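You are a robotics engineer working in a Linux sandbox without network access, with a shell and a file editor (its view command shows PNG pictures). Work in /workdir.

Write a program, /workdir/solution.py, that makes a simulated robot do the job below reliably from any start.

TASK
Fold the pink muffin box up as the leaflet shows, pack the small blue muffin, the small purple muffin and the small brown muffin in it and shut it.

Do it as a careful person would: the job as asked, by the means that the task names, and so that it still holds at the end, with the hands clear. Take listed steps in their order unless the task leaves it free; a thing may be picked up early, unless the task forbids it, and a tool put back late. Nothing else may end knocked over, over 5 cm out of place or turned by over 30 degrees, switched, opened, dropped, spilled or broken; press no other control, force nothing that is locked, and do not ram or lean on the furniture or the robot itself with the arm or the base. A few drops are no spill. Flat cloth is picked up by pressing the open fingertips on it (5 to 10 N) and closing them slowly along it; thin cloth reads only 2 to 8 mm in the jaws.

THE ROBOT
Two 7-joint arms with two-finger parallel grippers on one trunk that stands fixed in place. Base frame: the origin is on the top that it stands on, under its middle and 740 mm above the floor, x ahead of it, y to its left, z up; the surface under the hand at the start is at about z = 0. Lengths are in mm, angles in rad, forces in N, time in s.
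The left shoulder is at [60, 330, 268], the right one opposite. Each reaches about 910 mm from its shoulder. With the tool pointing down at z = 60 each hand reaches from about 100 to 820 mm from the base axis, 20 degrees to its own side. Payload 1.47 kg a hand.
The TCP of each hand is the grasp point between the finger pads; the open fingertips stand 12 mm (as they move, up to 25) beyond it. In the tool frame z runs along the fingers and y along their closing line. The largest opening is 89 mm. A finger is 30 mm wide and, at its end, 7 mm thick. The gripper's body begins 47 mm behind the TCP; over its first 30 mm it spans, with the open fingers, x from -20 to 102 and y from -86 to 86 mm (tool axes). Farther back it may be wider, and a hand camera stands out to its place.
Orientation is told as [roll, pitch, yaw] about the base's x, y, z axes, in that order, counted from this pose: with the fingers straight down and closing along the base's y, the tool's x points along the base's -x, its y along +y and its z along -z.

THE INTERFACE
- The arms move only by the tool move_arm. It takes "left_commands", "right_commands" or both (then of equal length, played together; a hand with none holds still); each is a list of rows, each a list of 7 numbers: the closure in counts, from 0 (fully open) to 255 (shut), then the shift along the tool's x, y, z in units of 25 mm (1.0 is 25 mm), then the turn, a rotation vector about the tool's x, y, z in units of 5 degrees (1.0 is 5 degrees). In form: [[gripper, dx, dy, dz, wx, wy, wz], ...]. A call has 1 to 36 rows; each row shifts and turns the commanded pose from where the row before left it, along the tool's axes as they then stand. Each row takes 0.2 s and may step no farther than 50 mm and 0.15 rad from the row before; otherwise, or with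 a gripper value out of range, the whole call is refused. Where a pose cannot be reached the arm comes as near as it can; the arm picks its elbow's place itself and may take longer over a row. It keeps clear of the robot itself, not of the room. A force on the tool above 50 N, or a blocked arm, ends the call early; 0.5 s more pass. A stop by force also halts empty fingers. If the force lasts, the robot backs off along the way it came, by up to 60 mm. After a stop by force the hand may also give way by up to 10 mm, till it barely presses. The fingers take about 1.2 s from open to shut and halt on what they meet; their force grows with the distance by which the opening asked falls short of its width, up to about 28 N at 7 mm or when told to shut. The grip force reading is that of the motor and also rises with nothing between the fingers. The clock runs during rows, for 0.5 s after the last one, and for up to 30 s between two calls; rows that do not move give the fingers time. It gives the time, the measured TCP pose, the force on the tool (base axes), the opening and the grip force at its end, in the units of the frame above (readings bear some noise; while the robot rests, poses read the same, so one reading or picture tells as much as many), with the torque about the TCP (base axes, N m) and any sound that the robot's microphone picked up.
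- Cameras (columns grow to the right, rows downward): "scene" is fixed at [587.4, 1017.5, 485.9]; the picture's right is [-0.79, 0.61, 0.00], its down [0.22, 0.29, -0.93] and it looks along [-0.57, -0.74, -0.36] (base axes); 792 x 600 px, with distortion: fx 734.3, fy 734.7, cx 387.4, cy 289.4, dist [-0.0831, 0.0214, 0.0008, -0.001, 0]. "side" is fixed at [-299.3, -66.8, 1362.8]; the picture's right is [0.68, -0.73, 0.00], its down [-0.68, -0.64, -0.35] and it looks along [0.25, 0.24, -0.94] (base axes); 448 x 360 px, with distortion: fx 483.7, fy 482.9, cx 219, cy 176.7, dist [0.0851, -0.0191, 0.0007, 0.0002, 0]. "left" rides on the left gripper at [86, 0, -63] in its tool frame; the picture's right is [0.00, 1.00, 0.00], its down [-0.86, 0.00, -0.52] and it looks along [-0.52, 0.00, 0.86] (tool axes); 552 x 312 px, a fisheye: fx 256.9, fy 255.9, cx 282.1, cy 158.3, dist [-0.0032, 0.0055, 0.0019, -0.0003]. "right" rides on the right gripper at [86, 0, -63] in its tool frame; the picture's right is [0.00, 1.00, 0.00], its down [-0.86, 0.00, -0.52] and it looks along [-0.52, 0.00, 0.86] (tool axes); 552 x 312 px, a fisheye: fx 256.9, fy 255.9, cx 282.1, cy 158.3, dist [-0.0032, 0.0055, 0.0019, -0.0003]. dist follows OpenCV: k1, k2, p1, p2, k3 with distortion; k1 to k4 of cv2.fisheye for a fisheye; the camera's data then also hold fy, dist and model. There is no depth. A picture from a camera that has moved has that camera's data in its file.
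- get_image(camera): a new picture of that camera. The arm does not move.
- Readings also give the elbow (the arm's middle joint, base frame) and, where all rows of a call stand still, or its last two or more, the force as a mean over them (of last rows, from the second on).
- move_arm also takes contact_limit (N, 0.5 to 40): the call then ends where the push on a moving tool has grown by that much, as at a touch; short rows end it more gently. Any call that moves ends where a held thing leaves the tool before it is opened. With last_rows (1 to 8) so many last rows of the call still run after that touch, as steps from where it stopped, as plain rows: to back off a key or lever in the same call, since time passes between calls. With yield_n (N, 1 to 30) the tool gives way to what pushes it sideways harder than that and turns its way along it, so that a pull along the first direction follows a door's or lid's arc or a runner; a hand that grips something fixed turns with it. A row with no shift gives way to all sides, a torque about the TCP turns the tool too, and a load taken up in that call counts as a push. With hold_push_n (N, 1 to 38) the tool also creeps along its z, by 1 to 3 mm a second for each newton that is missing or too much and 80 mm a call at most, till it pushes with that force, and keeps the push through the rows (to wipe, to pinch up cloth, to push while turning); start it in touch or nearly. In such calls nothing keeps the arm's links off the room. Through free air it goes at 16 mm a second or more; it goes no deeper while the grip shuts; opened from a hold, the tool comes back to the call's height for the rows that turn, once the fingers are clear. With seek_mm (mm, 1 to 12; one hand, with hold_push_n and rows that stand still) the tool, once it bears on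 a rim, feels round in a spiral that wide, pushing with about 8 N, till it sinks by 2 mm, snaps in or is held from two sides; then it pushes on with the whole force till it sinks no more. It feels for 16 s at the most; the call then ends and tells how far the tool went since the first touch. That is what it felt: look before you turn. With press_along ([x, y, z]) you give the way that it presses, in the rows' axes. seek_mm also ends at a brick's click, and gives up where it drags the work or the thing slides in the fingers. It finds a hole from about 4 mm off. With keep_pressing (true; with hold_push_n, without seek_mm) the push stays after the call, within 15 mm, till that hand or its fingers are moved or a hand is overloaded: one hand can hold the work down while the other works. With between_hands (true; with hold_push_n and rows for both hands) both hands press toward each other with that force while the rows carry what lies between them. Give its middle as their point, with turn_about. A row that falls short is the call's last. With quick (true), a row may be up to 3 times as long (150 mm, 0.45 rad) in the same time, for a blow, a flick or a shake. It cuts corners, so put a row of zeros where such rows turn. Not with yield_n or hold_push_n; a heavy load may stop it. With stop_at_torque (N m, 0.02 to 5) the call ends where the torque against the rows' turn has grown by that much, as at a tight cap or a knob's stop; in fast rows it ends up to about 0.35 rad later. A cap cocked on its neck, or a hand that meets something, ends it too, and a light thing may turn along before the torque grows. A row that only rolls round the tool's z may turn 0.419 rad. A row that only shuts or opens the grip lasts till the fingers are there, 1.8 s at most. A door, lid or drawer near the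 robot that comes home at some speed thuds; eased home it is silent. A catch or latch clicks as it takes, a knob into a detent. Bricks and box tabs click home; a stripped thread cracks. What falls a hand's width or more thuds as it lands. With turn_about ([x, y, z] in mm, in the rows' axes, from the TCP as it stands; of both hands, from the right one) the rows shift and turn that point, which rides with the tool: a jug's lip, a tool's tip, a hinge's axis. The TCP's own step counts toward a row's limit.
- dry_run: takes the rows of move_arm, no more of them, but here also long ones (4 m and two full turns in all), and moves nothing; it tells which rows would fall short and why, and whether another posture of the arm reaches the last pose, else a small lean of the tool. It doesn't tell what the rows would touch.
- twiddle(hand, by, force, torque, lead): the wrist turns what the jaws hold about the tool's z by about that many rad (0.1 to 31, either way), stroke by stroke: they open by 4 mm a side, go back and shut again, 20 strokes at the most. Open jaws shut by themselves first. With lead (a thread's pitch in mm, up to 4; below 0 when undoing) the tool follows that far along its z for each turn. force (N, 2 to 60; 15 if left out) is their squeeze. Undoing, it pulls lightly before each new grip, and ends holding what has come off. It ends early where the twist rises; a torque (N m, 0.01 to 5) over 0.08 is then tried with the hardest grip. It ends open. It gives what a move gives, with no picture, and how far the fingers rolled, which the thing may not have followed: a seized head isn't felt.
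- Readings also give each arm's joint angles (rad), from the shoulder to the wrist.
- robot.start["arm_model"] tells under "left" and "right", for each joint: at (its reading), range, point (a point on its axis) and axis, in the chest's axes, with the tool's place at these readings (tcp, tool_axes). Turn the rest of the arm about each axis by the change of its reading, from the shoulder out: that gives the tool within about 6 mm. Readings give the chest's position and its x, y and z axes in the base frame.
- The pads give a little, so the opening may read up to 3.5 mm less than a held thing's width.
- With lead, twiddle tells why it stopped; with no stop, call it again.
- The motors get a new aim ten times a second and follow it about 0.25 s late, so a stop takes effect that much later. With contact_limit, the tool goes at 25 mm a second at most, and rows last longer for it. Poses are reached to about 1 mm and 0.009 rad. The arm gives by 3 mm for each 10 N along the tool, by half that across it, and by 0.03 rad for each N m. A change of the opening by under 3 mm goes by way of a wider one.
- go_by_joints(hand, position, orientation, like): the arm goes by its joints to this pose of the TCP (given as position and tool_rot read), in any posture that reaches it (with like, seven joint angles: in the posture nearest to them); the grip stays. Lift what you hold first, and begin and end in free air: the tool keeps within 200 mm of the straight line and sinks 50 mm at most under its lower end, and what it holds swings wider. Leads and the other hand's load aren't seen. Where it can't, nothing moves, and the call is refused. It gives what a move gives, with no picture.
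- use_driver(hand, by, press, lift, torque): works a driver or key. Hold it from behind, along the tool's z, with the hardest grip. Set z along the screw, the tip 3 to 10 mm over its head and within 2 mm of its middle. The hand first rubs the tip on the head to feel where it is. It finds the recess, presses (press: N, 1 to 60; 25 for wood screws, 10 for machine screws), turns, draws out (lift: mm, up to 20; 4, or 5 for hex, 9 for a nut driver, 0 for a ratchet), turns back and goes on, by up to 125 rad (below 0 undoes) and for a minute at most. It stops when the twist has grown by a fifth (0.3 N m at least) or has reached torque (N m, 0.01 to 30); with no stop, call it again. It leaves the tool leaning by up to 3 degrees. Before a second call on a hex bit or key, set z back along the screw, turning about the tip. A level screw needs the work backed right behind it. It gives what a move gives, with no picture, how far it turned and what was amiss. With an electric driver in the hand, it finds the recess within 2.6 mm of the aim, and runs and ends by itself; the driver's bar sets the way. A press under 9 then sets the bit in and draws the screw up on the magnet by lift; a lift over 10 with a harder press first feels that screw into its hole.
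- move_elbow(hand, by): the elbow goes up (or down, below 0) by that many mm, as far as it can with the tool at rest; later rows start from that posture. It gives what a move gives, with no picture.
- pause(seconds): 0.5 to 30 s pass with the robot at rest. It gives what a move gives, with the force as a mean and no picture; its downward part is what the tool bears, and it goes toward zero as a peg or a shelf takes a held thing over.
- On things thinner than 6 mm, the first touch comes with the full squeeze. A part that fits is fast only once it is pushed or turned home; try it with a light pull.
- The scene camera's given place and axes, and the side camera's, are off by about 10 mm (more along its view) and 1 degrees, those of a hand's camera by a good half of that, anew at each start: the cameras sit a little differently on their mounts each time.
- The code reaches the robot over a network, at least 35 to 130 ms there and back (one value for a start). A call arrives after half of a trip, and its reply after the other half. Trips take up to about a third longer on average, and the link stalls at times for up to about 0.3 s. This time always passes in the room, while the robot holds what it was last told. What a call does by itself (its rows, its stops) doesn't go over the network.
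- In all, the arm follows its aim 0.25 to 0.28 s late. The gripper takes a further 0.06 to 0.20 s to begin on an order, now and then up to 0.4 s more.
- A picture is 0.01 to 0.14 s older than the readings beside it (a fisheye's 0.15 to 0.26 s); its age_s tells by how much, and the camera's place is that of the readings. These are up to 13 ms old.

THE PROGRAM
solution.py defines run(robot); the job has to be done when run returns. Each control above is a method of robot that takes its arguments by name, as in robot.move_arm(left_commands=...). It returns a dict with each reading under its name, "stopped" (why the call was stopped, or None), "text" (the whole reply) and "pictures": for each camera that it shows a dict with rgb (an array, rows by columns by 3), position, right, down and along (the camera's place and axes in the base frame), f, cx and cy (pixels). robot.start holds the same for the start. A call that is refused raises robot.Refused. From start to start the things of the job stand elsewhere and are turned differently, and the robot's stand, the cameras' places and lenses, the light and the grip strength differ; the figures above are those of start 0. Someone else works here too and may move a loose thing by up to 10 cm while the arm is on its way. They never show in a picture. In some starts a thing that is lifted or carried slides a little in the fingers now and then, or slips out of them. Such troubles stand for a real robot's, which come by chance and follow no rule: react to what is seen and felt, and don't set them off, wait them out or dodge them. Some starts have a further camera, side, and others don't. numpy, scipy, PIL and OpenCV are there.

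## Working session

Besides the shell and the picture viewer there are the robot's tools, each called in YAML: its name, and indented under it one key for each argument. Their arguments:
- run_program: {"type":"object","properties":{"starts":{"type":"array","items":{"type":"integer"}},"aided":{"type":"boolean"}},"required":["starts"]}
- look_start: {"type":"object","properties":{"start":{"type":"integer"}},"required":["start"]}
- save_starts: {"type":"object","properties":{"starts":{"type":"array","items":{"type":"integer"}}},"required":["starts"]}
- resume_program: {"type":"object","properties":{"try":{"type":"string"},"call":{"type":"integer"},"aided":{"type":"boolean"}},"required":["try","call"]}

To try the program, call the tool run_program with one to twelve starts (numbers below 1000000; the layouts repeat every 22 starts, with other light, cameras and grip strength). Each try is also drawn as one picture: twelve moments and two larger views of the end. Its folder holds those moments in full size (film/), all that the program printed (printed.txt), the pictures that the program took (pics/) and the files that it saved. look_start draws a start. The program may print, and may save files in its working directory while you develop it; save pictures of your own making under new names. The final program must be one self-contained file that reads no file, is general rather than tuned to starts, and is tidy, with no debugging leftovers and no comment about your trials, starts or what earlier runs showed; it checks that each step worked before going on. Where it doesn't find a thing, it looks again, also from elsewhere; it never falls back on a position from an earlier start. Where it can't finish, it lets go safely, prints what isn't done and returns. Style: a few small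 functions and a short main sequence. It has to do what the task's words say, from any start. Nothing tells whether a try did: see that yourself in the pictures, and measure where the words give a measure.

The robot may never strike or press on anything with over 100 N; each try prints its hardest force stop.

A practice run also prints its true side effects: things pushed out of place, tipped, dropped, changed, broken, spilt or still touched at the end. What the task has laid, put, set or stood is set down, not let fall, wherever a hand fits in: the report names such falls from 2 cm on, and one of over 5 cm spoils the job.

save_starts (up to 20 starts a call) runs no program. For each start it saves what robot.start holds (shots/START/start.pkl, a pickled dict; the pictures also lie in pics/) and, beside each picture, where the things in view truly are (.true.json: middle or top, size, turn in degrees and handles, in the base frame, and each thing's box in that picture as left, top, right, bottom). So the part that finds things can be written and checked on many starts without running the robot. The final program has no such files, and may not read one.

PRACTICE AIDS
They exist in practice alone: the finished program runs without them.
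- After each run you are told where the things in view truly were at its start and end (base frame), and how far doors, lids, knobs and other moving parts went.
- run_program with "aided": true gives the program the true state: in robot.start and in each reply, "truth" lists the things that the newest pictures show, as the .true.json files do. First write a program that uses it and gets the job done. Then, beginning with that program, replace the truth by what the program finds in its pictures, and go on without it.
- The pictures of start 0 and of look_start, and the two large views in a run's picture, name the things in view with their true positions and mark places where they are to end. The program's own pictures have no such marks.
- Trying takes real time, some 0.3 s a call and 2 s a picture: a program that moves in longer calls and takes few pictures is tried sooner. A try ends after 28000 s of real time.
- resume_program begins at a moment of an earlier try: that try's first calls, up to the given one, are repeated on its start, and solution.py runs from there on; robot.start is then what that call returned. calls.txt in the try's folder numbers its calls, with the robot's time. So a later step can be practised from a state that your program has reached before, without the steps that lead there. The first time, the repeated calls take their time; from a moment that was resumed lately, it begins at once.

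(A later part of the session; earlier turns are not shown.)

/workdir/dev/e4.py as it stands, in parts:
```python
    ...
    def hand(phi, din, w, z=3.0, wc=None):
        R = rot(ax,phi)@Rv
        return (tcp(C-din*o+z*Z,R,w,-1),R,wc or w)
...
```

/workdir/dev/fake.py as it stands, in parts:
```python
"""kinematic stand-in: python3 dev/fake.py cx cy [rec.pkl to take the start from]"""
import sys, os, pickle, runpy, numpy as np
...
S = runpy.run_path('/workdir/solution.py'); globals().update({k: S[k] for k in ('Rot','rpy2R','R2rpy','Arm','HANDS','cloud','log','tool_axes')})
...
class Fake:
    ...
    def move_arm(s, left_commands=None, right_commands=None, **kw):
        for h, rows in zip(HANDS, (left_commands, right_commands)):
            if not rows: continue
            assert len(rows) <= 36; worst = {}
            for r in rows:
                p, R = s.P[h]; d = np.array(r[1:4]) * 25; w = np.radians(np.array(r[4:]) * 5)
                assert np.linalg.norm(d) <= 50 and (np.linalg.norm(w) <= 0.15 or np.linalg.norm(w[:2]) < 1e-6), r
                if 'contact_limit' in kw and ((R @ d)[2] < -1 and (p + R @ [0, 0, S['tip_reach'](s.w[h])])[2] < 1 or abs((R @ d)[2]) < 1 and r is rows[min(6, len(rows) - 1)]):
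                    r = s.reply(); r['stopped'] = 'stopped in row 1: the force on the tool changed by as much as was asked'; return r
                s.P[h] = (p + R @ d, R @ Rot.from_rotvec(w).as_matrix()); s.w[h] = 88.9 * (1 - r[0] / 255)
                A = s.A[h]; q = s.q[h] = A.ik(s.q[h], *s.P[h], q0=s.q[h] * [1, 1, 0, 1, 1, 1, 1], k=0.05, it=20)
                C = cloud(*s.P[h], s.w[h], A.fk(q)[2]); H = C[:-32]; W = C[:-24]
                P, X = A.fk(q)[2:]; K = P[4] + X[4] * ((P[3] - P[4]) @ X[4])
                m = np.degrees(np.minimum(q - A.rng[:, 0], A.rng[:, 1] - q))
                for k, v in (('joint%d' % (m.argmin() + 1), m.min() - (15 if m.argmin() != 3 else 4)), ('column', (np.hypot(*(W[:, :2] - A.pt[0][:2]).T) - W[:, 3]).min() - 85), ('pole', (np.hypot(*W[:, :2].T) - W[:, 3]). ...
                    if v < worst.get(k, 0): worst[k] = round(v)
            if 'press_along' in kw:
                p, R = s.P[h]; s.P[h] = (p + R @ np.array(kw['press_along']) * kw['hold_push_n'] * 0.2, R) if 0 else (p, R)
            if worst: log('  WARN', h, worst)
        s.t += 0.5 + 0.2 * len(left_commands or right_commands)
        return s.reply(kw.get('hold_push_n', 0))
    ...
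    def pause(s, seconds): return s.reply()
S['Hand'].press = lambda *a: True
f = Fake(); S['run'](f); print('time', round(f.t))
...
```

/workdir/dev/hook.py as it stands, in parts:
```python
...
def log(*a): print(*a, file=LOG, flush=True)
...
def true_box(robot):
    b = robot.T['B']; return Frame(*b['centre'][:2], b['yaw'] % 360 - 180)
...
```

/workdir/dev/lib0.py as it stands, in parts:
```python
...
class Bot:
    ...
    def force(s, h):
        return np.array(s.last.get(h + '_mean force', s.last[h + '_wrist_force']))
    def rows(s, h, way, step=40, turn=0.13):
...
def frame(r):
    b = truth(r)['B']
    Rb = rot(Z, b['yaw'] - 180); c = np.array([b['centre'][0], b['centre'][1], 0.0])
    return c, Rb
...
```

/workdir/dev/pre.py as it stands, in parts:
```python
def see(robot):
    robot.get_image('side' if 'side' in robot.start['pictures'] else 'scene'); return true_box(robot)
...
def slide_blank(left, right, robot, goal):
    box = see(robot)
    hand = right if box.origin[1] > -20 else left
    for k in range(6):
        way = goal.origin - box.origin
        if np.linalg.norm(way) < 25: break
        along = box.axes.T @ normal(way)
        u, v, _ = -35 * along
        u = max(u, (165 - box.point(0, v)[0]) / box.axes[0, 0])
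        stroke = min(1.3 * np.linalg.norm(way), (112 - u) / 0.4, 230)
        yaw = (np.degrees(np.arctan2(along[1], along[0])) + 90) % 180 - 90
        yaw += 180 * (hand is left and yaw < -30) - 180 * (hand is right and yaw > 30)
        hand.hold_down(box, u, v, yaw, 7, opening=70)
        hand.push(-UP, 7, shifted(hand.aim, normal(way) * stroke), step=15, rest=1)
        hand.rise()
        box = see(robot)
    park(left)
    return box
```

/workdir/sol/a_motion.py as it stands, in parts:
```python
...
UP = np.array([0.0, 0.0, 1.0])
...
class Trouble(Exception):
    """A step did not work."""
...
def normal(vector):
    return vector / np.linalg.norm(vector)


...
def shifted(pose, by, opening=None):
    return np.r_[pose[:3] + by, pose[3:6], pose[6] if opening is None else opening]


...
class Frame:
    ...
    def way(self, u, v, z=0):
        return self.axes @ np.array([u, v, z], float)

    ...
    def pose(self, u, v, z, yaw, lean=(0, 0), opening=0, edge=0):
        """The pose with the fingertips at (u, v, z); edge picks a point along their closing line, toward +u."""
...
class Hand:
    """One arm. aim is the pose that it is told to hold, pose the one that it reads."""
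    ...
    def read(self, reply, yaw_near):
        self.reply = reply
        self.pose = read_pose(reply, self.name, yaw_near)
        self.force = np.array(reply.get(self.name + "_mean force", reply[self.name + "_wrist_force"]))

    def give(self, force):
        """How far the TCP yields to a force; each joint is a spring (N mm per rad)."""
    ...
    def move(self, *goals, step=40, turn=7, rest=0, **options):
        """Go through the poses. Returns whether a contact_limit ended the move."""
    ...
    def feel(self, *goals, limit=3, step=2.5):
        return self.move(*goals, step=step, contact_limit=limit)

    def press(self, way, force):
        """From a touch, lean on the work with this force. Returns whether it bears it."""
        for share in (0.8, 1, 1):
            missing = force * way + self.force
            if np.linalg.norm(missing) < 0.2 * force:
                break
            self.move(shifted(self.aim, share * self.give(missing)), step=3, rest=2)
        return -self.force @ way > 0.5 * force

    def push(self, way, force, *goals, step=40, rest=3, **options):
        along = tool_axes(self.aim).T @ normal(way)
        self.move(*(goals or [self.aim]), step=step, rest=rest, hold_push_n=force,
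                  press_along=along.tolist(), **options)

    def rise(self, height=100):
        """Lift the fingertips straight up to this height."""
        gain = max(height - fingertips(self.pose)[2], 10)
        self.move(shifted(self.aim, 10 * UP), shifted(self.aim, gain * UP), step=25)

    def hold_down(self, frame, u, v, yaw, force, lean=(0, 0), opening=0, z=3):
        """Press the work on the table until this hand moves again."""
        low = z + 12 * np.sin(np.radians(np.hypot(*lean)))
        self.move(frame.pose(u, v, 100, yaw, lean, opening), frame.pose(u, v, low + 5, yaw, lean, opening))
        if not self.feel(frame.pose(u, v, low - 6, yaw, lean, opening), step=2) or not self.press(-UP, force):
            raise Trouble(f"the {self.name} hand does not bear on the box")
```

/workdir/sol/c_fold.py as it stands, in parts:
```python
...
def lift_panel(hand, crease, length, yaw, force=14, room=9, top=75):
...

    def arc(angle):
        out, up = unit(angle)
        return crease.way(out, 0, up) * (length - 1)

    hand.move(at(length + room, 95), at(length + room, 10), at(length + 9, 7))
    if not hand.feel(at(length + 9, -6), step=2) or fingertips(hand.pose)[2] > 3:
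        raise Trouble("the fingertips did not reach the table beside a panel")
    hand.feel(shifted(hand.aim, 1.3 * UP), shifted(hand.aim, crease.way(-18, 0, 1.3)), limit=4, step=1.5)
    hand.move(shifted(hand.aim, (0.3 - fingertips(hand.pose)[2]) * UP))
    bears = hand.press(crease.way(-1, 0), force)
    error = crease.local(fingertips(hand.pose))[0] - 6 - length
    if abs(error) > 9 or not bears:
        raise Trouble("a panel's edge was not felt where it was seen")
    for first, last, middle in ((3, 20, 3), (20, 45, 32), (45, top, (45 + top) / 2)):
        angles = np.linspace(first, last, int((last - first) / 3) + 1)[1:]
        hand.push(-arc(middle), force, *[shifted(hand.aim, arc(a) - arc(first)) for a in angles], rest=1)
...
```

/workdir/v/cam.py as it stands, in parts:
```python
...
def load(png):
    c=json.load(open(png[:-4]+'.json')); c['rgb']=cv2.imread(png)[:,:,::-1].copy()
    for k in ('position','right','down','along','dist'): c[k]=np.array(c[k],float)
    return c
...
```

```bash
cd /workdir; python3 - <<'E'
p='sol/a_motion.py'; s=open(p).read()
a=s.index("        for share in (0.8, 1, 1):"); b=s.index("        return -self.force @ way")
s=s[:a]+'''        for _ in range(5):
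            missing = force * way + self.force
            if np.linalg.norm(missing) < max(0.17 * force, 2.5):
                break
            loose = -self.force @ way < 3
            step = 0.6 * self.give(missing) + 0.6 * way if loose else self.give(missing)
            self.move(shifted(self.aim, step), step=3, rest=2)
'''+s[b:]
open(p,'w').write(s)
p='sol/c_fold.py'; s=open(p).read()
a=s.index("    hand.feel(shifted(hand.aim, 1.3"); b=s.index("    bears =")
s=s[:a]+'''    table = hand.pose[2]
    hand.move(shifted(hand.aim, UP), rest=1)
    hand.move(shifted(hand.aim, (table + 0.2 - hand.pose[2]) * UP), rest=1)
    hand.feel(shifted(hand.aim, crease.way(-18, 0)), limit=5, step=1.5)
'''+s[b:]
open(p,'w').write(s)
E
cat > dev/f2.py <<'E'
def main(robot):
    left, right = Hand(robot, 'left'), Hand(robot, 'right')
    robot.check = False
    box = see(robot)
    for k, (w, F, step) in enumerate(((70, 6, 5), (70, 6, 5), (0, 6, 5), (70, 12, 5))):
        box = true_box(robot)
        u = max(-35, 165 - box.origin[0])
        left.hold_down(box, u, -20, 0, F, opening=w)
        for j in range(3 if k == 0 else 2):
            a, p = true_box(robot), left.pose[:3].copy()
            t = left.feel(shifted(left.aim, np.array([20 if k == 0 else 45, 0, 0])), limit=15, step=step)
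            b = true_box(robot)
            log('RES', w, F, step, 'ratio %.2f' % ((b.origin - a.origin)[0] / (left.pose[0] - p[0])), 'turn %.0f' % (b.yaw - a.yaw), left.force, left.pose[:3] - p, t, b.origin)
        left.rise(30)
E
dev/mk f2
```

```text
(no output)
```

resume_program:
  try: "040_start3"
  call: 8
  aided: true

```text
start 3: the program ran to its end; ended at 71 s after 35 calls; force stops 0; side effects: none; picture: runs/041_start3/film.png
truly, at the start (base frame, mm): pink muffin box middle [74.0, -149.0, 2.0], turned 174.0 degrees; small blue muffin middle [98.0, 196.0, 21.0], turned 83.0 degrees; pink muffin box inside top [74.0, -151.0, 3.0], turned 174.0 degrees; small purple muffin middle [187.0, 193.0, 21.0], turned 153.0 degrees; small brown muffin middle [273.0, 174.0, 21.0], turned -137.0 degrees; box leaflet middle [336.0, -176.0, 133.0], turned -89.0 degrees; pink muffin box left front ear middle [187.0, -53.0, 2.0], turned to -0.0 degrees (shut 90.0, open 0.0); pink muffin box left side middle [176.0, -160.0, 2.0], turned to -0.0 degrees (shut 90.0, open 0.0); pink muffin box left back ear middle [165.0, -266.0, 2.0], turned to 0.0 degrees (shut 90.0, open 0.0); long platter middle [186.0, 189.0, 6.0], turned -97.0 degrees; pink muffin box front wall middle [85.0, -42.0, 2.0], turned to -0.0 degrees (shut 90.0, open 0.0); pink muffin box wall top middle [88.0, -14.0, 2.0], turned to -0.0 degrees (shut 90.0, open 0.0); pink muffin box inner wall middle [91.0, 15.0, 2.0], turned to 0.0 degrees (shut 90.0, open 0.0); pink muffin box back wall middle [63.0, -256.0, 2.0], turned to -0.0 degrees (shut 90.0, open 0.0); pink muffin box left lid wing middle [144.0, -370.0, 2.0], turned to 0.0 degrees (shut 90.0, open 0.0)
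truly, at the end (base frame, mm): pink muffin box middle [217.0, -158.0, 2.0], turned 172.0 degrees; small blue muffin middle [98.0, 196.0, 21.0], turned 83.0 degrees; pink muffin box inside top [217.0, -160.0, 3.0], turned 172.0 degrees; small purple muffin middle [187.0, 193.0, 21.0], turned 153.0 degrees; small brown muffin middle [273.0, 174.0, 21.0], turned -137.0 degrees; pink muffin box back wall middle [202.0, -265.0, 2.0], turned to 0.0 degrees (shut 90.0, open 0.0); pink muffin box right side middle [116.0, -144.0, 2.0], turned to 0.2 degrees (shut 90.0, open 0.0); pink muffin box left side middle [318.0, -173.0, 2.0], turned to 0.1 degrees (shut 90.0, open 0.0); pink muffin box front wall middle [233.0, -52.0, 2.0], turned to 0.3 degrees (shut 90.0, open 0.0); pink muffin box right back ear middle [101.0, -250.0, 2.0], turned to 0.2 degrees (shut 90.0, open 0.0); pink muffin box left back ear middle [303.0, -279.0, 2.0], turned to 0.2 degrees (shut 90.0, open 0.0); pink muffin box wall top middle [237.0, -24.0, 2.0], turned to -0.0 degrees (shut 90.0, open 0.0); pink muffin box right front ear middle [132.0, -37.0, 2.0], turned to 0.2 degrees (shut 90.0, open 0.0); pink muffin box left front ear middle [334.0, -67.0, 2.0], turned to 0.1 degrees (shut 90.0, open 0.0); pink muffin box inner wall middle [241.0, 5.0, 2.0], turned to -0.0 degrees (shut 90.0, open 0.0); pink muffin box left lid wing middle [278.0, -382.0, 2.0], turned to 0.0 degrees (shut 90.0, open 0.0)
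truly, parts that move: pink muffin box left front ear turns from 90 (shut) to 0 (open) degrees: -0 at the start, -0 to 0.1 on the way, 0.1 at the end; pink muffin box left side turns from 90 (shut) to 0 (open) degrees: -0 at the start, -0 to 0.1 on the way, 0.1 at the end; pink muffin box left back ear turns from 90 (shut) to 0 (open) degrees: 0 at the start, 0 to 0.2 on the way, 0.2 at the end; pink muffin box front wall turns from 90 (shut) to 0 (open) degrees: -0 at the start, -0 to 0.3 on the way, 0.3 at the end; pink muffin box wall top turns from 90 (shut) to 0 (open) degrees: -0 at the start, -0 to -0 on the way, -0 at the end; pink muffin box inner wall turns from 90 (shut) to 0 (open) degrees: 0 at the start, 0 to 0 on the way, -0 at the end; pink muffin box back wall turns from 90 (shut) to 0 (open) degrees: -0 at the start, -0 to -0 on the way, 0 at the end; pink muffin box left lid wing turns from 90 (shut) to 0 (open) degrees: 0 at the start, 0 to 0 on the way, 0 at the end
```

```bash
cd /workdir; dev/lg | grep -E "RES|TROUBLE|limit|LEFT"
```

```text
RES 70 6 5 ratio 0.81 turn 0 [-2.7 -0.2  6.5] [18.6  1.  -0.1] False [  89. -149.    0.]
RES 70 6 5 ratio 0.66 turn 0 [0.6 2.5 7.8] [22.6  0.3  0.2] False [ 104. -150.    0.]
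#9 main L[ 215.9 -177.9 2.9] w71 row 4: LEFT | B(117,-152 y-6.0)
RES 70 6 5 ratio 0.96 turn 0 [-2.1  0.4  7. ] [16.6 -1.3  0.3] False [ 120. -152.    0.]
RES 70 6 5 ratio 0.81 turn 0 [-2.7  0.6  5.6] [44.4 -0.4 -0.2] False [ 157. -154.    0.]
RES 70 6 5 ratio 0.90 turn 0 [1.  0.4 2.9] [23.3  0.6  0.3] True [ 178. -156.    0.]
RES 0 6 5 ratio 1.13 turn 0 [-0.8 -0.3  1.7] [7.1 0.  0.1] True [ 185. -157.    0.]
RES 0 6 5 ratio 0.09 turn -1 [-0.2  0.2  0.4] [45.5 -0.3  0.2] False [ 189. -157.    0.]
RES 70 12 5 ratio 8.00 turn 0 [-0.7 -1.2  2.3] [0.5 0.  1.1] True [ 193. -156.    0.]
RES 70 12 5 ratio 0.52 turn -1 [-1.   0.5  1.8] [46.5 -0.1 -0.5] False [ 217. -158.    0.]
```

```bash
cd /workdir; python3 - <<'E'
s=open('dev/pre.py').read()
s=s.replace('''        hand.hold_down(box, u, v, yaw, 7, opening=70)
        hand.push(-UP, 7, shifted(hand.aim, normal(way) * stroke), step=15, rest=1)
''','''        hand.hold_down(box, u, v, yaw, 7, opening=70)
        end = hand.pose[:2] + normal(way)[:2] * stroke
        for _ in range(5):
            if not hand.feel(np.r_[end, hand.aim[2:]], limit=14, step=5):
                break
            hand.press(-UP, 7)
''').replace("1.3 * np.linalg.norm(way), (112 - u) / 0.4","1.15 * np.linalg.norm(way), (112 - u) / 0.35").replace("range(6)","range(8)")
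open('dev/pre.py','w').write(s)
s=open('dev/fake.py').read()
s=s.replace("(p + R @ [0, 0, S['tip_reach'](s.w[h])])[2] < 1 or","(p + R @ [0, 0, S['tip_reach'](s.w[h])])[2] < 1 or (R @ d)[2] < -1 and r is rows[-1] or")
open('dev/fake.py','w').write(s)
E
dev/mk f1; python3 dev/fake.py 335 -10
```

```text
time 217
  WARN right {'wall': -2} >> #53 fold_ear R[ 212.5 -100.6 11.9] w2 |
  WARN right {'wall': -8} >> #108 lock_tabs R[280.1 68. 65.9] w2 |
  GAP 17 [351.   17.5 220.    0. ] [349.2   0.4 222.1   0. ] row 3 >> #116 rise L[377. 68.5 100. ] w30 |
```

run_program:
  starts: [0,3]
  aided: true

```text
start 0: the program ran to its end; ended at 96 s after 54 calls; force stops 0; side effects: muffin box is still touched; muffin box left side is still touched; picture: runs/042_start0/film.png
truly, at the start (base frame, mm): pink muffin box middle [194.0, 155.0, 2.0], turned 176.0 degrees; small blue muffin middle [206.0, 473.0, 21.0], turned -111.0 degrees; pink muffin box inside top [194.0, 153.0, 3.0], turned 176.0 degrees; small purple muffin middle [121.0, 497.0, 21.0], turned -41.0 degrees; small brown muffin middle [42.0, 537.0, 21.0], turned 29.0 degrees; box leaflet middle [417.0, 121.0, 133.0], turned -92.0 degrees; pink muffin box left back ear middle [289.0, 41.0, 2.0], turned to 0.0 degrees (shut 90.0, open 0.0); pink muffin box left side middle [296.0, 148.0, 2.0], turned to -0.0 degrees (shut 90.0, open 0.0); pink muffin box left lid wing middle [271.0, -64.0, 2.0], turned to 0.0 degrees (shut 90.0, open 0.0); pink muffin box back wall middle [187.0, 48.0, 2.0], turned to -0.0 degrees (shut 90.0, open 0.0); pink muffin box left front ear middle [303.0, 255.0, 2.0], turned to -0.0 degrees (shut 90.0, open 0.0); pink muffin box lid middle [180.0, -54.0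, 2.0], turned to 0.0 degrees (shut 90.0, open 0.0); folded blue t-shirt middle [292.0, 871.0, 31.0], turned -89.0 degrees; long platter middle [123.0, 501.0, 6.0], turned 69.0 degrees; folded navy t-shirt middle [295.0, 875.0, 10.0], turned -91.0 degrees; pink muffin box front wall middle [202.0, 262.0, 2.0], turned to -0.0 degrees (shut 90.0, open 0.0)
truly, at the end (base frame, mm): pink muffin box middle [331.0, -3.0, 2.0], turned 174.0 degrees; small blue muffin middle [206.0, 473.0, 21.0], turned -111.0 degrees; pink muffin box inside top [330.0, -5.0, 3.0], turned 174.0 degrees; small purple muffin middle [121.0, 497.0, 21.0], turned -41.0 degrees; small brown muffin middle [42.0, 537.0, 21.0], turned 29.0 degrees; pink muffin box left side middle [432.0, -14.0, 2.0], turned to -0.0 degrees (shut 90.0, open 0.0); pink muffin box right side middle [229.0, 9.0, 2.0], turned to 0.2 degrees (shut 90.0, open 0.0); pink muffin box right back ear middle [217.0, -97.0, 2.0], turned to 0.2 degrees (shut 90.0, open 0.0); pink muffin box left front ear middle [444.0, 92.0, 2.0], turned to 0.1 degrees (shut 90.0, open 0.0); pink muffin box back wall middle [318.0, -109.0, 2.0], turned to 0.0 degrees (shut 90.0, open 0.0); pink muffin box left back ear middle [420.0, -121.0, 2.0], turned to 0.2 degrees (shut 90.0, open 0.0); pink muffin box right front ear middle [241.0, 115.0, 2.0], turned to -0.0 degrees (shut 90.0, open 0.0); pink muffin box front wall middle [343.0, 104.0, 2.0], turned to 0.0 degrees (shut 90.0, open 0.0); pink muffin box wall top middle [346.0, 132.0, 2.0], turned to 0.0 degrees (shut 90.0, open 0.0); pink muffin box inner wall middle [349.0, 161.0, 2.0], turned to -0.0 degrees (shut 90.0, open 0.0); box leaflet middle [600.0, 119.0, 133.0], turned -90.0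 degrees
truly, parts that move: pink muffin box left back ear turns from 90 (shut) to 0 (open) degrees: 0 at the start, 0 to 0.2 on the way, 0.2 at the end; pink muffin box left side turns from 90 (shut) to 0 (open) degrees: -0 at the start, -0 to 0.2 on the way, -0 at the end; pink muffin box left lid wing turns from 90 (shut) to 0 (open) degrees: 0 at the start, 0 to 0 on the way, 0 at the end; pink muffin box back wall turns from 90 (shut) to 0 (open) degrees: -0 at the start, -0 to 0.1 on the way, 0 at the end; pink muffin box left front ear turns from 90 (shut) to 0 (open) degrees: -0 at the start, -0 to 0.1 on the way, 0.1 at the end; pink muffin box lid turns from 90 (shut) to 0 (open) degrees: 0 at the start, -0.1 to 0 on the way, -0.1 at the end; pink muffin box front wall turns from 90 (shut) to 0 (open) degrees: -0 at the start, -0 to -0 on the way, 0 at the end; pink muffin box lid flap turns from 90 (shut) to 0 (open) degrees: 0 at the start, 0 to 0 on the way, 0 at the end

start 3: the program ran to its end; ended at 144 s after 91 calls; force stops 0; side effects: muffin box is still touched; muffin box left side is still touched; picture: runs/042_start3/film.png
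truly, at the start (base frame, mm): pink muffin box middle [74.0, -149.0, 2.0], turned 174.0 degrees; small blue muffin middle [98.0, 196.0, 21.0], turned 83.0 degrees; pink muffin box inside top [74.0, -151.0, 3.0], turned 174.0 degrees; small purple muffin middle [187.0, 193.0, 21.0], turned 153.0 degrees; small brown muffin middle [273.0, 174.0, 21.0], turned -137.0 degrees; box leaflet middle [336.0, -176.0, 133.0], turned -89.0 degrees; pink muffin box left front ear middle [187.0, -53.0, 2.0], turned to -0.0 degrees (shut 90.0, open 0.0); pink muffin box left side middle [176.0, -160.0, 2.0], turned to -0.0 degrees (shut 90.0, open 0.0); pink muffin box left back ear middle [165.0, -266.0, 2.0], turned to 0.0 degrees (shut 90.0, open 0.0); long platter middle [186.0, 189.0, 6.0], turned -97.0 degrees; pink muffin box front wall middle [85.0, -42.0, 2.0], turned to -0.0 degrees (shut 90.0, open 0.0); pink muffin box wall top middle [88.0, -14.0, 2.0], turned to -0.0 degrees (shut 90.0, open 0.0); pink muffin box inner wall middle [91.0, 15.0, 2.0], turned to 0.0 degrees (shut 90.0, open 0.0); pink muffin box back wall middle [63.0, -256.0, 2.0], turned to -0.0 degrees (shut 90.0, open 0.0); pink muffin box left lid wing middle [144.0, -370.0, 2.0], turned to 0.0 degrees (shut 90.0, open 0.0)
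truly, at the end (base frame, mm): pink muffin box middle [332.0, -139.0, 2.0], turned 165.0 degrees; small blue muffin middle [98.0, 196.0, 21.0], turned 83.0 degrees; pink muffin box inside top [331.0, -141.0, 3.0], turned 165.0 degrees; small purple muffin middle [187.0, 193.0, 21.0], turned 153.0 degrees; small brown muffin middle [273.0, 174.0, 21.0], turned -137.0 degrees; pink muffin box left side middle [431.0, -165.0, 2.0], turned to -0.0 degrees (shut 90.0, open 0.0); pink muffin box right side middle [233.0, -113.0, 2.0], turned to 0.1 degrees (shut 90.0, open 0.0); pink muffin box right back ear middle [206.0, -216.0, 2.0], turned to 0.3 degrees (shut 90.0, open 0.0); pink muffin box left front ear middle [458.0, -61.0, 2.0], turned to 0.1 degrees (shut 90.0, open 0.0); pink muffin box back wall middle [304.0, -243.0, 2.0], turned to 0.0 degrees (shut 90.0, open 0.0); pink muffin box left back ear middle [403.0, -268.0, 2.0], turned to 0.1 degrees (shut 90.0, open 0.0); pink muffin box right front ear middle [261.0, -9.0, 2.0], turned to 0.0 degrees (shut 90.0, open 0.0); pink muffin box front wall middle [359.0, -35.0, 2.0], turned to 0.0 degrees (shut 90.0, open 0.0); box leaflet middle [599.0, -177.0, 133.0], turned -90.0 degrees; pink muffin box wall top middle [366.0, -7.0, 2.0], turned to -0.0 degrees (shut 90.0, open 0.0); pink muffin box inner wall middle [374.0, 20.0, 2.0], turned to -0.0 degrees (shut 90.0, open 0.0)
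truly, parts that move: pink muffin box left front ear turns from 90 (shut) to 0 (open) degrees: -0 at the start, -0 to 0.1 on the way, 0.1 at the end; pink muffin box left side turns from 90 (shut) to 0 (open) degrees: -0 at the start, -0 to 0.2 on the way, -0 at the end; pink muffin box left back ear turns from 90 (shut) to 0 (open) degrees: 0 at the start, 0 to 0.1 on the way, 0.1 at the end; pink muffin box front wall turns from 90 (shut) to 0 (open) degrees: -0 at the start, -0 to 0.1 on the way, 0 at the end; pink muffin box wall top turns from 90 (shut) to 0 (open) degrees: -0 at the start, -0 to -0 on the way, -0 at the end; pink muffin box inner wall turns from 90 (shut) to 0 (open) degrees: 0 at the start, 0 to 0 on the way, -0 at the end; pink muffin box back wall turns from 90 (shut) to 0 (open) degrees: -0 at the start, -0 to 0.1 on the way, 0 at the end; pink muffin box left lid wing turns from 90 (shut) to 0 (open) degrees: 0 at the start, 0 to 0.1 on the way, 0.1 at the end
```

```bash
cd /workdir; for s in 0 3; do echo; tail -n 24 runs/042_start$s/log.txt; done
```

```text
#32 slide_blank R[328.6 23.4 3.1] w70 F[-1 3 6] | B(336,-2 y-7.0)
#33 rise R[327.8 22.1 95.5] w69 | B(336,-3 y-7.0)
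#34 see pic side |
#35 park L[330. 329.3 199.4] w0 |
#36 hold_down R[276.6 -12.6 6.8] w0 |
#37 hold_down R[276.6 -10.8 2.9] w0 row 5: TOUCH |
#38 hold_down R[276.2 -11.4 2.4] w0 F[-1 2 6] |
#39 hold_down R[276.2 -11.4 2.3] w0 F[ 2 3 11] |
#40 hold_down R[276.1 -11.5 2.2] w0 F[ 2 3 17] |
#41 hold_down R[276.1 -11.5 2.1] w0 F[ 0 3 20] |
#42 hold_down R[276.1 -11.5 2.1] w0 F[ 1 3 21] |
#43 fold_far_side L[480.8 98.3 141.7] w0 |
#44 lift_panel L[478. -9. 7.5] w0 |
#45 lift_panel L[478.9 -8.8 -0.3] w0 row 6: TOUCH |
#46 lift_panel L[478.4 -10.1 0.8] w0 |
#47 lift_panel L[478.4 -9.7 -0.3] w0 |
#48 lift_panel L[462.5 -8.8 2.2] w0 F[3 0 4] | B(331,-3 y-6.0)
#49 lift_panel L[459.1 -9.3 2.4] w0 F[2 1 6] |
#50 lift_panel L[456.4 -9.7 2.5] w0 F[3 1 6] |
#51 lift_panel L[453.9 -10.2 2.6] w0 F[3 1 6] |
#52 lift_panel L[451. -11. 2.8] w0 F[3 1 6] |
#53 lift_panel L[446.9 -12.1 2.5] w0 F[4 1 7] |
TROUBLE a panel's edge was not felt where it was seen
#54 run pic scene |

#69 slide_blank L[ 303.9 -143.3 2.8] w70 F[-3 -1 6] |
#70 rise L[ 303.4 -141.5 96.9] w70 |
#71 see pic side |
#72 park L[331. 327.2 199.6] w0 |
#73 hold_down R[ 275.1 -137.7 7.1] w0 |
#74 hold_down R[ 275.5 -138.3 2.6] w0 row 4: TOUCH |
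#75 hold_down R[ 275. -137.8 2.5] w0 F[2 0 6] |
#76 hold_down R[ 274.6 -138.8 2.6] w0 F[ 2 3 11] |
#77 hold_down R[ 274.7 -138.8 2.5] w0 F[ 4 2 15] |
#78 hold_down R[ 274.7 -138.8 2.5] w0 F[ 3 2 16] |
#79 hold_down R[ 274.6 -138.8 2.5] w0 F[ 3 2 18] |
#80 fold_far_side L[491. -56.7 140.9] w0 | B(334,-139 y-15.0)
#81 lift_panel L[ 474.7 -165.6 6.2] w0 |
#82 lift_panel L[ 475.1 -166. -0.3] w0 row 6: TOUCH |
#83 lift_panel L[ 475. -165.9 0.9] w0 |
#84 lift_panel L[ 475.1 -166. -0.2] w0 |
#85 lift_panel L[ 459. -162.5 2.6] w0 F[2 0 4] | B(332,-139 y-15.0)
#86 lift_panel L[ 457. -162.5 2.6] w0 F[2 1 5] |
#87 lift_panel L[ 453. -162.7 2.6] w0 F[3 1 6] |
#88 lift_panel L[ 450.6 -163.2 2.7] w0 F[3 0 5] |
#89 lift_panel L[ 447. -163.6 2.8] w0 F[2 1 5] |
#90 lift_panel L[ 444.6 -163.8 2.6] w0 F[3 0 5] |
TROUBLE a panel's edge was not felt where it was seen
#91 run pic scene |
```

```bash
cd /workdir; cat > dev/rr <<'E'
#!/usr/bin/env python3
import sys,pickle,numpy as np
np.set_printoptions(precision=1,suppress=True)
f=open(f'/workdir/runs/{sys.argv[1]}/rec.pkl','rb'); a,b=map(int,sys.argv[2:4])
try:
    while 1:
        n,r=pickle.load(f)
        if a<=n<=b and 'left_position' in r:
            print(n,r['clock'],*[f"{h[0].upper()}{np.array(r[h+'_position'])} F{np.array(r.get(h+'_mean force',r[h+'_wrist_force']))} w{r[h+'_grip_width']}" for h in ('left','right')])
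except EOFError: pass
E
chmod +x dev/rr; dev/rr 042_start0 41 50; dev/rr 039_start0 21 29; dev/rr 040_start0 29 35
```

```text
41 76.2 L[328.9 330.  224.2] F[0.2 0.1 0. ] w0.2 R[275.9 -12.   26.7] F[ 0.3  2.8 19.8] w0.0
42 77.5 L[328.9 330.  224.2] F[ 0.3  0.4 -0.1] w0.2 R[275.8 -11.9  26.7] F[ 1.   3.5 21.2] w0.0
43 79.8 L[480.7  98.5 166.3] F[-0.4 -0.6  0. ] w0.2 R[275.8 -12.   26.7] F[ 0.4  2.9 21.8] w0.0
44 82.1 L[478.1  -8.9  32.1] F[-0.1 -0.9  0.2] w0.2 R[275.8 -12.1  26.7] F[ 0.2  2.9 21.7] w0.0
45 83.9 L[478.8  -8.8  24.3] F[-1.3  0.1  0. ] w0.2 R[275.6 -12.2  27.3] F[-0.7 -1.   1.6] w0.0
46 85.0 L[478.3 -10.1  25.4] F[ 0.4  0.6 -0.2] w0.2 R[275.7 -12.1  27.3] F[ 0.1 -0.7  1.4] w0.0
47 86.0 L[478.3  -9.7  24.3] F[0.1 0.3 0.5] w0.2 R[275.7 -12.1  27.3] F[-0.9  0.5  2.1] w0.0
48 89.3 L[462.4  -8.8  26.8] F[3.2 0.2 4. ] w0.2 R[275.7 -12.1  27.3] F[-1.6 -1.1  1.6] w0.0
49 90.7 L[458.9  -9.3  27. ] F[2.4 1.1 5.6] w0.2 R[275.7 -12.1  27.3] F[-1.  -0.2  1.6] w0.0
50 91.9 L[456.2  -9.7  27.1] F[2.7 0.8 5.7] w0.2 R[275.7 -12.1  27.3] F[-0.6 -0.1  1.7] w0.0
21 45.1 L[330.2 330.3 224.8] F[ 0.5  1.2 -0.3] w0.1 R[278.1 -11.2  22.7] F[-0.4 -0.1 -0.1] w79.5
22 47.0 L[330.1 330.3 224.9] F[-0.1 -0.1 -0.1] w0.1 R[279.1  -9.   16. ] F[-4.8 -4.8 22.1] w85.1
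23 50.1 L[489.6  81.7 165.1] F[ 0.2 -0.2 -0.8] w0.1 R[279.2  -8.9  16.1] F[-5.9 -5.4 30.4] w85.0
24 52.1 L[478.8 -30.4  31.6] F[ 0.1  0.6 -0.3] w0.1 R[279.3  -8.9  16.1] F[-5.5 -5.3 29. ] w85.0
25 53.9 L[479.1 -28.   24.6] F[0.5 0.8 0. ] w0.1 R[279.3  -8.8  16.1] F[-5.4 -6.  30.3] w85.0
26 56.4 L[471.4 -25.8  24.9] F[1.  0.  0.1] w0.1 R[279.3  -8.8  16.1] F[-5.4 -5.2 29.2] w85.0
27 58.2 L[470.6 -25.4  24.3] F[ 6.7 -1.1  1.7] w0.1 R[279.3  -8.8  16.1] F[-5.4 -5.3 29.3] w85.0
28 60.0 L[466.9 -22.7  38.4] F[14.  -0.6 -0.7] w0.1 R[279.   -8.2  15.8] F[-6.6 -4.9 29. ] w85.0
29 62.4 L[454.9 -20.1  59.3] F[12.9  1.   6.3] w0.1 R[278.9  -8.1  15.8] F[-6.4 -4.9 30.2] w85.0
29 53.4 L[327.5 330.3 224.7] F[-0.1 -0.2 -0.2] w0.2 R[274.2  -6.   27. ] F[ 2.4  2.1 13.6] w0.2
30 54.6 L[327.5 330.3 224.7] F[0.2 0.1 0.1] w0.2 R[274.2  -6.1  27. ] F[ 0.3  3.  17.7] w0.2
31 57.6 L[486.1  90.3 166.3] F[ 0.2  0.2 -0.6] w0.2 R[274.2  -6.2  27. ] F[ 0.8  2.4 17.7] w0.2
32 59.8 L[475.8 -21.8  31.1] F[-0.4 -0.2 -0.1] w0.2 R[274.2  -6.3  27. ] F[ 0.4  2.5 18.3] w0.2
33 61.7 L[475.7 -21.1  24.5] F[-0.3  0.3  1.1] w0.2 R[274.   -6.9  27.4] F[ 0.  -0.6  1.6] w0.2
34 64.9 L[459.7 -18.   27.2] F[0.9 0.2 2.6] w0.2 R[274.3  -6.4  27.5] F[-0.8 -0.5  1.7] w0.2
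35 65.7 L[459.7 -18.   26.9] F[0.1 1.4 6.9] w0.2 R[274.3  -6.4  27.5] F[-0.7 -0.4  2. ] w0.2
```

```bash
cd /workdir; python3 - <<'E'
p='sol/a_motion.py'; s=open(p).read()
a=s.index("    def press(self"); b=s.index("        return -self.force @ way")
s=s[:a]+'''    def press(self, way, force, **options):
        """From a touch, lean on the work with this force. Returns whether it bears it."""
        self.move(shifted(self.aim, self.give(force * way + self.force) + 0.5 * way), step=3, rest=1)
        if options:
            self.push(way, force, **options)
'''+s[b:].replace("> 0.5 * force","> 0.3 * force")
s=s.replace("not self.press(-UP, force):","not self.press(-UP, force, keep_pressing=True):")
open(p,'w').write(s)
s=open('dev/pre.py').read()
s=s.replace("hand.hold_down(box, u, v, yaw, 7, opening=70)\n","hand.touch_down(box, u, v, yaw, opening=70)\n").replace("""            if not hand.feel(np.r_[end, hand.aim[2:]], limit=14, step=5):
                break
            hand.press(-UP, 7)
""","""            hand.move(shifted(hand.aim, -2.2 * UP))
            if not hand.feel(np.r_[end, hand.aim[2:]], limit=14, step=5):
                break
""")
open('dev/pre.py','w').write(s)
p='sol/a_motion.py'; s=open(p).read()
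s=s[:s.index("    def hold_down")]+'''    def touch_down(self, frame, u, v, yaw, lean=(0, 0), opening=0, z=3):
        """Come down on a face that lies at this height."""
        low = z + 12 * np.sin(np.radians(np.hypot(*lean)))
        self.move(*[frame.pose(u, v, height, yaw, lean, opening) for height in (100, low + 5)])
        if not self.feel(frame.pose(u, v, low - 6, yaw, lean, opening), step=2):
            raise Trouble(f"the {self.name} hand found nothing to rest on")

    def hold_down(self, frame, u, v, yaw, force, **place):
        """Press the work on the table until this hand moves again."""
        self.touch_down(frame, u, v, yaw, **place)
        if not self.press(-UP, force, keep_pressing=True):
            raise Trouble(f"the {self.name} hand does not bear on the box")


'''
open(p,'w').write(s)
s=open('dev/fake.py').read().replace("lambda *a: True","lambda *a, **k: True"); open('dev/fake.py','w').write(s)
E
dev/mk f1; python3 dev/fake.py 335 -10; grep -c slide_blank runs/042_start3/log.txt; sed -n 9,40p runs/042_start3/log.txt | grep -E "slide|TOUCH" | cut -c1-100
```

```text
time 217
  WARN right {'wall': -2} >> #53 fold_ear R[ 212.5 -100.6 11.9] w2 |
  WARN right {'wall': -8} >> #108 lock_tabs R[280.1 68. 65.9] w2 |
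  GAP 17 [351.   17.5 220.    0. ] [349.2   0.4 222.1   0. ] row 3 >> #116 rise L[377. 68.5 100. ] w30 |
37
#10 hold_down L[ 165. -164.8 2.9] w71 row 6: TOUCH |
#14 slide_blank L[ 178.1 -163. 3.1] w69 row 5: LEFT | B(87,-149 y-6.0)
#15 slide_blank L[ 194.2 -162.8 3.1] w70 F[1 0 2] row 6: TOUCH | B(100,-148 y-7.0)
#16 slide_blank L[ 193.3 -162.8 2.9] w70 F[1 0 4] |
#17 slide_blank L[ 193.3 -162.7 2.8] w70 F[0 0 5] |
#18 slide_blank L[ 220.7 -160.7 2.8] w70 F[-3 0 7] | B(123,-147 y-7.0)
#22 hold_down L[ 164.7 -156.9 2.9] w69 row 5: TOUCH |
#25 slide_blank L[ 174.6 -156. 2.9] w70 F[1 0 2] row 4: TOUCH | B(134,-146 y-7.0)
#26 slide_blank L[ 174.3 -156.2 2.7] w70 F[0 1 4] | B(133,-146 y-7.0)
#27 slide_blank L[ 174.3 -155.9 2.7] w70 F[1 0 5] |
#28 slide_blank L[ 193.3 -154.6 2.8] w69 F[0 0 2] row 6: TOUCH | B(152,-145 y-8.0)
#29 slide_blank L[ 193.3 -154.5 2.7] w70 F[ 1 -1 4] |
#30 slide_blank L[ 193.2 -154.3 2.6] w70 F[ 0 -1 3] |
#31 slide_blank L[ 193.2 -154.2 2.7] w70 F[-1 0 6] |
#32 slide_blank L[ 220.8 -152.5 3.1] w70 row 8: TOUCH | B(177,-144 y-9.0)
#33 slide_blank L[ 220.1 -152.8 3. ] w70 F[1 0 4] | B(177,-145 y-9.0)
#34 slide_blank L[ 220.1 -152.8 3. ] w70 F[0 0 5] |
#35 slide_blank L[ 257. -151. 2.8] w70 F[-1 0 4] row 10: TOUCH | B(210,-144 y-10.0)
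#36 slide_blank L[ 257. -151. 2.8] w71 F[1 1 8] |
#37 slide_blank L[ 275.2 -150.1 3. ] w70 F[1 0 2] row 6: TOUCH | B(228,-143 y-10.0)
#38 slide_blank L[ 275. -150. 2.9] w70 F[0 0 5] |
```

run_program:
  starts: [0,3]
  aided: true

```text
start 0: the program ran to its end; ended at 132 s after 71 calls; force stops 0; side effects: muffin box is still touched; muffin box right side is still touched; picture: runs/043_start0/film.png
truly, at the start (base frame, mm): pink muffin box middle [194.0, 155.0, 2.0], turned 176.0 degrees; small blue muffin middle [206.0, 473.0, 21.0], turned -111.0 degrees; pink muffin box inside top [194.0, 153.0, 3.0], turned 176.0 degrees; small purple muffin middle [121.0, 497.0, 21.0], turned -41.0 degrees; small brown muffin middle [42.0, 537.0, 21.0], turned 29.0 degrees; box leaflet middle [417.0, 121.0, 133.0], turned -92.0 degrees; pink muffin box left back ear middle [289.0, 41.0, 2.0], turned to 0.0 degrees (shut 90.0, open 0.0); pink muffin box left side middle [296.0, 148.0, 2.0], turned to -0.0 degrees (shut 90.0, open 0.0); pink muffin box left lid wing middle [271.0, -64.0, 2.0], turned to 0.0 degrees (shut 90.0, open 0.0); pink muffin box back wall middle [187.0, 48.0, 2.0], turned to -0.0 degrees (shut 90.0, open 0.0); pink muffin box left front ear middle [303.0, 255.0, 2.0], turned to -0.0 degrees (shut 90.0, open 0.0); pink muffin box lid middle [180.0, -54.0, 2.0], turned to 0.0 degrees (shut 90.0, open 0.0); folded blue t-shirt middle [292.0, 871.0, 31.0], turned -89.0 degrees; long platter middle [123.0, 501.0, 6.0], turned 69.0 degrees; folded navy t-shirt middle [295.0, 875.0, 10.0], turned -91.0 degrees; pink muffin box front wall middle [202.0, 262.0, 2.0], turned to -0.0 degrees (shut 90.0, open 0.0)
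truly, at the end (base frame, mm): pink muffin box middle [335.0, -10.0, 2.0], turned -180.0 degrees; small blue muffin middle [206.0, 473.0, 21.0], turned -111.0 degrees; pink muffin box inside top [335.0, -12.0, 3.0], turned -180.0 degrees; small purple muffin middle [121.0, 497.0, 21.0], turned -41.0 degrees; small brown muffin middle [42.0, 537.0, 21.0], turned 29.0 degrees; pink muffin box right side middle [233.0, -10.0, 2.0], turned to -0.1 degrees (shut 90.0, open 0.0); pink muffin box left side middle [418.0, -10.0, 26.0], turned to 76.7 degrees (shut 90.0, open 0.0); pink muffin box left front ear middle [423.0, 97.0, 25.0], turned to -10.4 degrees (shut 90.0, open 0.0); pink muffin box front wall middle [335.0, 97.0, 2.0], turned to 0.1 degrees (shut 90.0, open 0.0); pink muffin box right front ear middle [233.0, 97.0, 2.0], turned to 0.1 degrees (shut 90.0, open 0.0); pink muffin box right back ear middle [234.0, -117.0, 2.0], turned to 0.2 degrees (shut 90.0, open 0.0); pink muffin box wall top middle [335.0, 126.0, 2.0], turned to -0.0 degrees (shut 90.0, open 0.0); pink muffin box left back ear middle [423.0, -116.0, 25.0], turned to -10.4 degrees (shut 90.0, open 0.0); pink muffin box back wall middle [336.0, -117.0, 2.0], turned to 0.1 degrees (shut 90.0, open 0.0); pink muffin box inner wall middle [335.0, 155.0, 2.0], turned to -0.0 degrees (shut 90.0, open 0.0); pink muffin box right lid wing middle [244.0, -223.0, 2.0], turned to 0.1 degrees (shut 90.0, open 0.0)
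truly, parts that move: pink muffin box left back ear turns from 90 (shut) to 0 (open) degrees: 0 at the start, -26.8 to 0.1 on the way, -10.4 at the end; pink muffin box left side turns from 90 (shut) to 0 (open) degrees: -0 at the start, -0 to 146.7 on the way, 76.7 at the end; pink muffin box left lid wing turns from 90 (shut) to 0 (open) degrees: 0 at the start, 0 to 0.2 on the way, 0.2 at the end; pink muffin box back wall turns from 90 (shut) to 0 (open) degrees: -0 at the start, -0 to 0.1 on the way, 0.1 at the end; pink muffin box left front ear turns from 90 (shut) to 0 (open) degrees: -0 at the start, -26.8 to -0 on the way, -10.4 at the end; pink muffin box lid turns from 90 (shut) to 0 (open) degrees: 0 at the start, 0 to 0 on the way, -0 at the end; pink muffin box front wall turns from 90 (shut) to 0 (open) degrees: -0 at the start, -0 to 0.1 on the way, 0.1 at the end; pink muffin box lid flap turns from 90 (shut) to 0 (open) degrees: 0 at the start, 0 to 0 on the way, 0 at the end

start 3: the program ran to its end; ended at 166 s after 98 calls; force stops 1, the hardest at 50 N; side effects: muffin box is still touched; picture: runs/043_start3/film.png
truly, at the start (base frame, mm): pink muffin box middle [74.0, -149.0, 2.0], turned 174.0 degrees; small blue muffin middle [98.0, 196.0, 21.0], turned 83.0 degrees; pink muffin box inside top [74.0, -151.0, 3.0], turned 174.0 degrees; small purple muffin middle [187.0, 193.0, 21.0], turned 153.0 degrees; small brown muffin middle [273.0, 174.0, 21.0], turned -137.0 degrees; box leaflet middle [336.0, -176.0, 133.0], turned -89.0 degrees; pink muffin box left front ear middle [187.0, -53.0, 2.0], turned to -0.0 degrees (shut 90.0, open 0.0); pink muffin box left side middle [176.0, -160.0, 2.0],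 turned to -0.0 degrees (shut 90.0, open 0.0); pink muffin box left back ear middle [165.0, -266.0, 2.0], turned to 0.0 degrees (shut 90.0, open 0.0); long platter middle [186.0, 189.0, 6.0], turned -97.0 degrees; pink muffin box front wall middle [85.0, -42.0, 2.0], turned to -0.0 degrees (shut 90.0, open 0.0); pink muffin box wall top middle [88.0, -14.0, 2.0], turned to -0.0 degrees (shut 90.0, open 0.0); pink muffin box inner wall middle [91.0, 15.0, 2.0], turned to 0.0 degrees (shut 90.0, open 0.0); pink muffin box back wall middle [63.0, -256.0, 2.0], turned to -0.0 degrees (shut 90.0, open 0.0); pink muffin box left lid wing middle [144.0, -370.0, 2.0], turned to 0.0 degrees (shut 90.0, open 0.0)
truly, at the end (base frame, mm): pink muffin box middle [335.0, -135.0, 2.0], turned -180.0 degrees; small blue muffin middle [98.0, 196.0, 21.0], turned 83.0 degrees; pink muffin box inside top [335.0, -137.0, 3.0], turned -180.0 degrees; small purple muffin middle [187.0, 193.0, 21.0], turned 153.0 degrees; small brown muffin middle [273.0, 174.0, 21.0], turned -137.0 degrees; pink muffin box left side middle [418.0, -135.0, 27.0], turned to 76.9 degrees (shut 90.0, open 0.0); pink muffin box right side middle [233.0, -136.0, 2.0], turned to 0.4 degrees (shut 90.0, open 0.0); pink muffin box left front ear middle [423.0, -28.0, 25.0], turned to -10.5 degrees (shut 90.0, open 0.0); pink muffin box front wall middle [335.0, -28.0, 2.0], turned to 0.1 degrees (shut 90.0, open 0.0); pink muffin box right front ear middle [233.0, -28.0, 2.0], turned to 0.0 degrees (shut 90.0, open 0.0); pink muffin box right back ear middle [234.0, -243.0, 2.0], turned to 0.2 degrees (shut 90.0, open 0.0); pink muffin box wall top middle [335.0, 1.0, 2.0], turned to -0.0 degrees (shut 90.0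, open 0.0); pink muffin box left back ear middle [423.0, -241.0, 25.0], turned to -10.5 degrees (shut 90.0, open 0.0); pink muffin box back wall middle [336.0, -243.0, 2.0], turned to 0.0 degrees (shut 90.0, open 0.0); pink muffin box inner wall middle [335.0, 29.0, 2.0], turned to -0.0 degrees (shut 90.0, open 0.0); box leaflet middle [599.0, -176.0, 133.0], turned -90.0 degrees
truly, parts that move: pink muffin box left front ear turns from 90 (shut) to 0 (open) degrees: -0 at the start, -26.4 to 0.1 on the way, -10.5 at the end; pink muffin box left side turns from 90 (shut) to 0 (open) degrees: -0 at the start, -0 to 146.5 on the way, 76.9 at the end; pink muffin box left back ear turns from 90 (shut) to 0 (open) degrees: 0 at the start, -26.3 to 0.1 on the way, -10.5 at the end; pink muffin box front wall turns from 90 (shut) to 0 (open) degrees: -0 at the start, -0 to 0.2 on the way, 0.1 at the end; pink muffin box wall top turns from 90 (shut) to 0 (open) degrees: -0 at the start, -0 to -0 on the way, -0 at the end; pink muffin box inner wall turns from 90 (shut) to 0 (open) degrees: 0 at the start, 0 to 0 on the way, -0 at the end; pink muffin box back wall turns from 90 (shut) to 0 (open) degrees: -0 at the start, -0 to 0.2 on the way, 0 at the end; pink muffin box left lid wing turns from 90 (shut) to 0 (open) degrees: 0 at the start, 0 to 0.1 on the way, 0.1 at the end
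```

```bash
cd /workdir; for s in 0 3; do echo; tail -n 24 runs/043_start$s/log.txt; done
```

```text
#49 fold_over L[379.9 10.9 17.5] w0 F[ 5 1 24] | B(326,11 y-9.0) LBE-26 LFE-26 LS147
#50 fold_over L[449.7 1.8 35.7] w0 | LBE-10 LFE-10 LS77
#51 fold_over L[447.7 1.9 110.1] w0 |
#52 rise R[264.3 0.8 88.2] w0 | B(325,10 y-9.0)
#53 fold_far_side R[199.8 -6.4 104.8] w0 |
#54 see pic side |
#55 carry L[398.1 -1.3 21. ] w60 |
#56 carry L[400.1 -1.6 21.8] w3 | B(324,11 y-9.0) LS90
#57 carry L[411.8 -10.7 22. ] w3 | B(335,-11 y0.0)
#58 carry L[411.8 -10.6 25.7] w60 | LS77
#59 rise L[412.1 -9.7 99.7] w60 |
#60 see pic side |
#61 touch_down L[385.3 16.5 10.2] w0 |
#62 touch_down L[385.3 16.4 5.1] w0 row 5: TOUCH |
#63 hold_down L[385. 17.9 4.3] w0 F[ 0 -4 11] | B(335,-10 y0.0)
#64 hold_down L[385. 17.9 4. ] w0 F[-5 0 24] |
#65 lift_panel R[191.4 -7.4 6.5] w0 |
#66 lift_panel R[193.2 -6.9 -0.1] w0 row 6: TOUCH |
#67 lift_panel R[193. -6.8 0.9] w0 |
#68 lift_panel R[192.1 -7.8 -0.2] w0 |
#69 lift_panel R[203.8 -6.1 2.1] w0 F[-1 0 5] row 9: TOUCH |
#70 lift_panel R[207.8 -5.1 2.6] w0 F[ 0 -1 3] |
TROUBLE a panel's edge was not felt where it was seen
#71 run pic scene |

#76 lift_panel L[ 426.9 -164.7 35.5] w0 F[12 0 6] | LS45
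#77 lift_panel L[ 401.3 -158.2 49.7] w0 F[ 7 4 12] | LS80
#78 lift_panel L[ 440.6 -173.1 47.8] w0 | LS38
#79 fold_over L[ 448.6 -171.9 16.4] w0 |
#80 fold_over L[ 363.2 -149.5 19.1] w0 F[ 6 2 21] | LBE-26 LFE-26 LS146
#81 fold_over L[ 430.9 -167.6 33.3] w0 | LBE-10 LFE-10 LS77
#82 fold_over L[ 431.9 -167.2 111.1] w0 |
#83 rise R[ 248.6 -146.9 90.7] w0 |
#84 fold_far_side R[ 200.6 -129.4 104.9] w0 |
#85 see pic side |
#86 carry L[ 384.6 -163.6 22.1] w60 |
#87 carry L[ 384.5 -163.6 22.4] w3 | B(310,-144 y-15.0) LS90
#88 carry L[ 412.9 -134.7 22.4] w3 | B(336,-135 y0.0)
#89 carry L[ 412.9 -134.7 26.2] w60 | B(335,-136 y0.0) LS77
#90 rise L[ 412.5 -134.8 99.1] w60 |
#91 see pic side |
#92 touch_down L[ 385.5 -107.4 9.9] w0 |
#93 touch_down L[ 385. -108. 4.9] w0 row 5: TOUCH |
#94 hold_down L[ 384.8 -108. 4.4] w0 F[ 1 -3 12] |
#95 hold_down L[ 384.9 -108. 4.2] w0 F[-4 3 23] |
#96 lift_panel R[ 192.9 -131.6 7.4] w0 | B(336,-136 y0.0)
#97 lift_panel R[ 193. -131.2 0. ] w0 row 6: the force on the tool passed its limit at 50 N (the readings are from after the stop) | B(335,-135 y0.0)
TROUBLE the right hand was stopped in row 6 (right hand): the force on the tool passed its limit at 50 N (the readings are from after the stop); the commanded pose is now the measured one
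#98 run pic scene |
```

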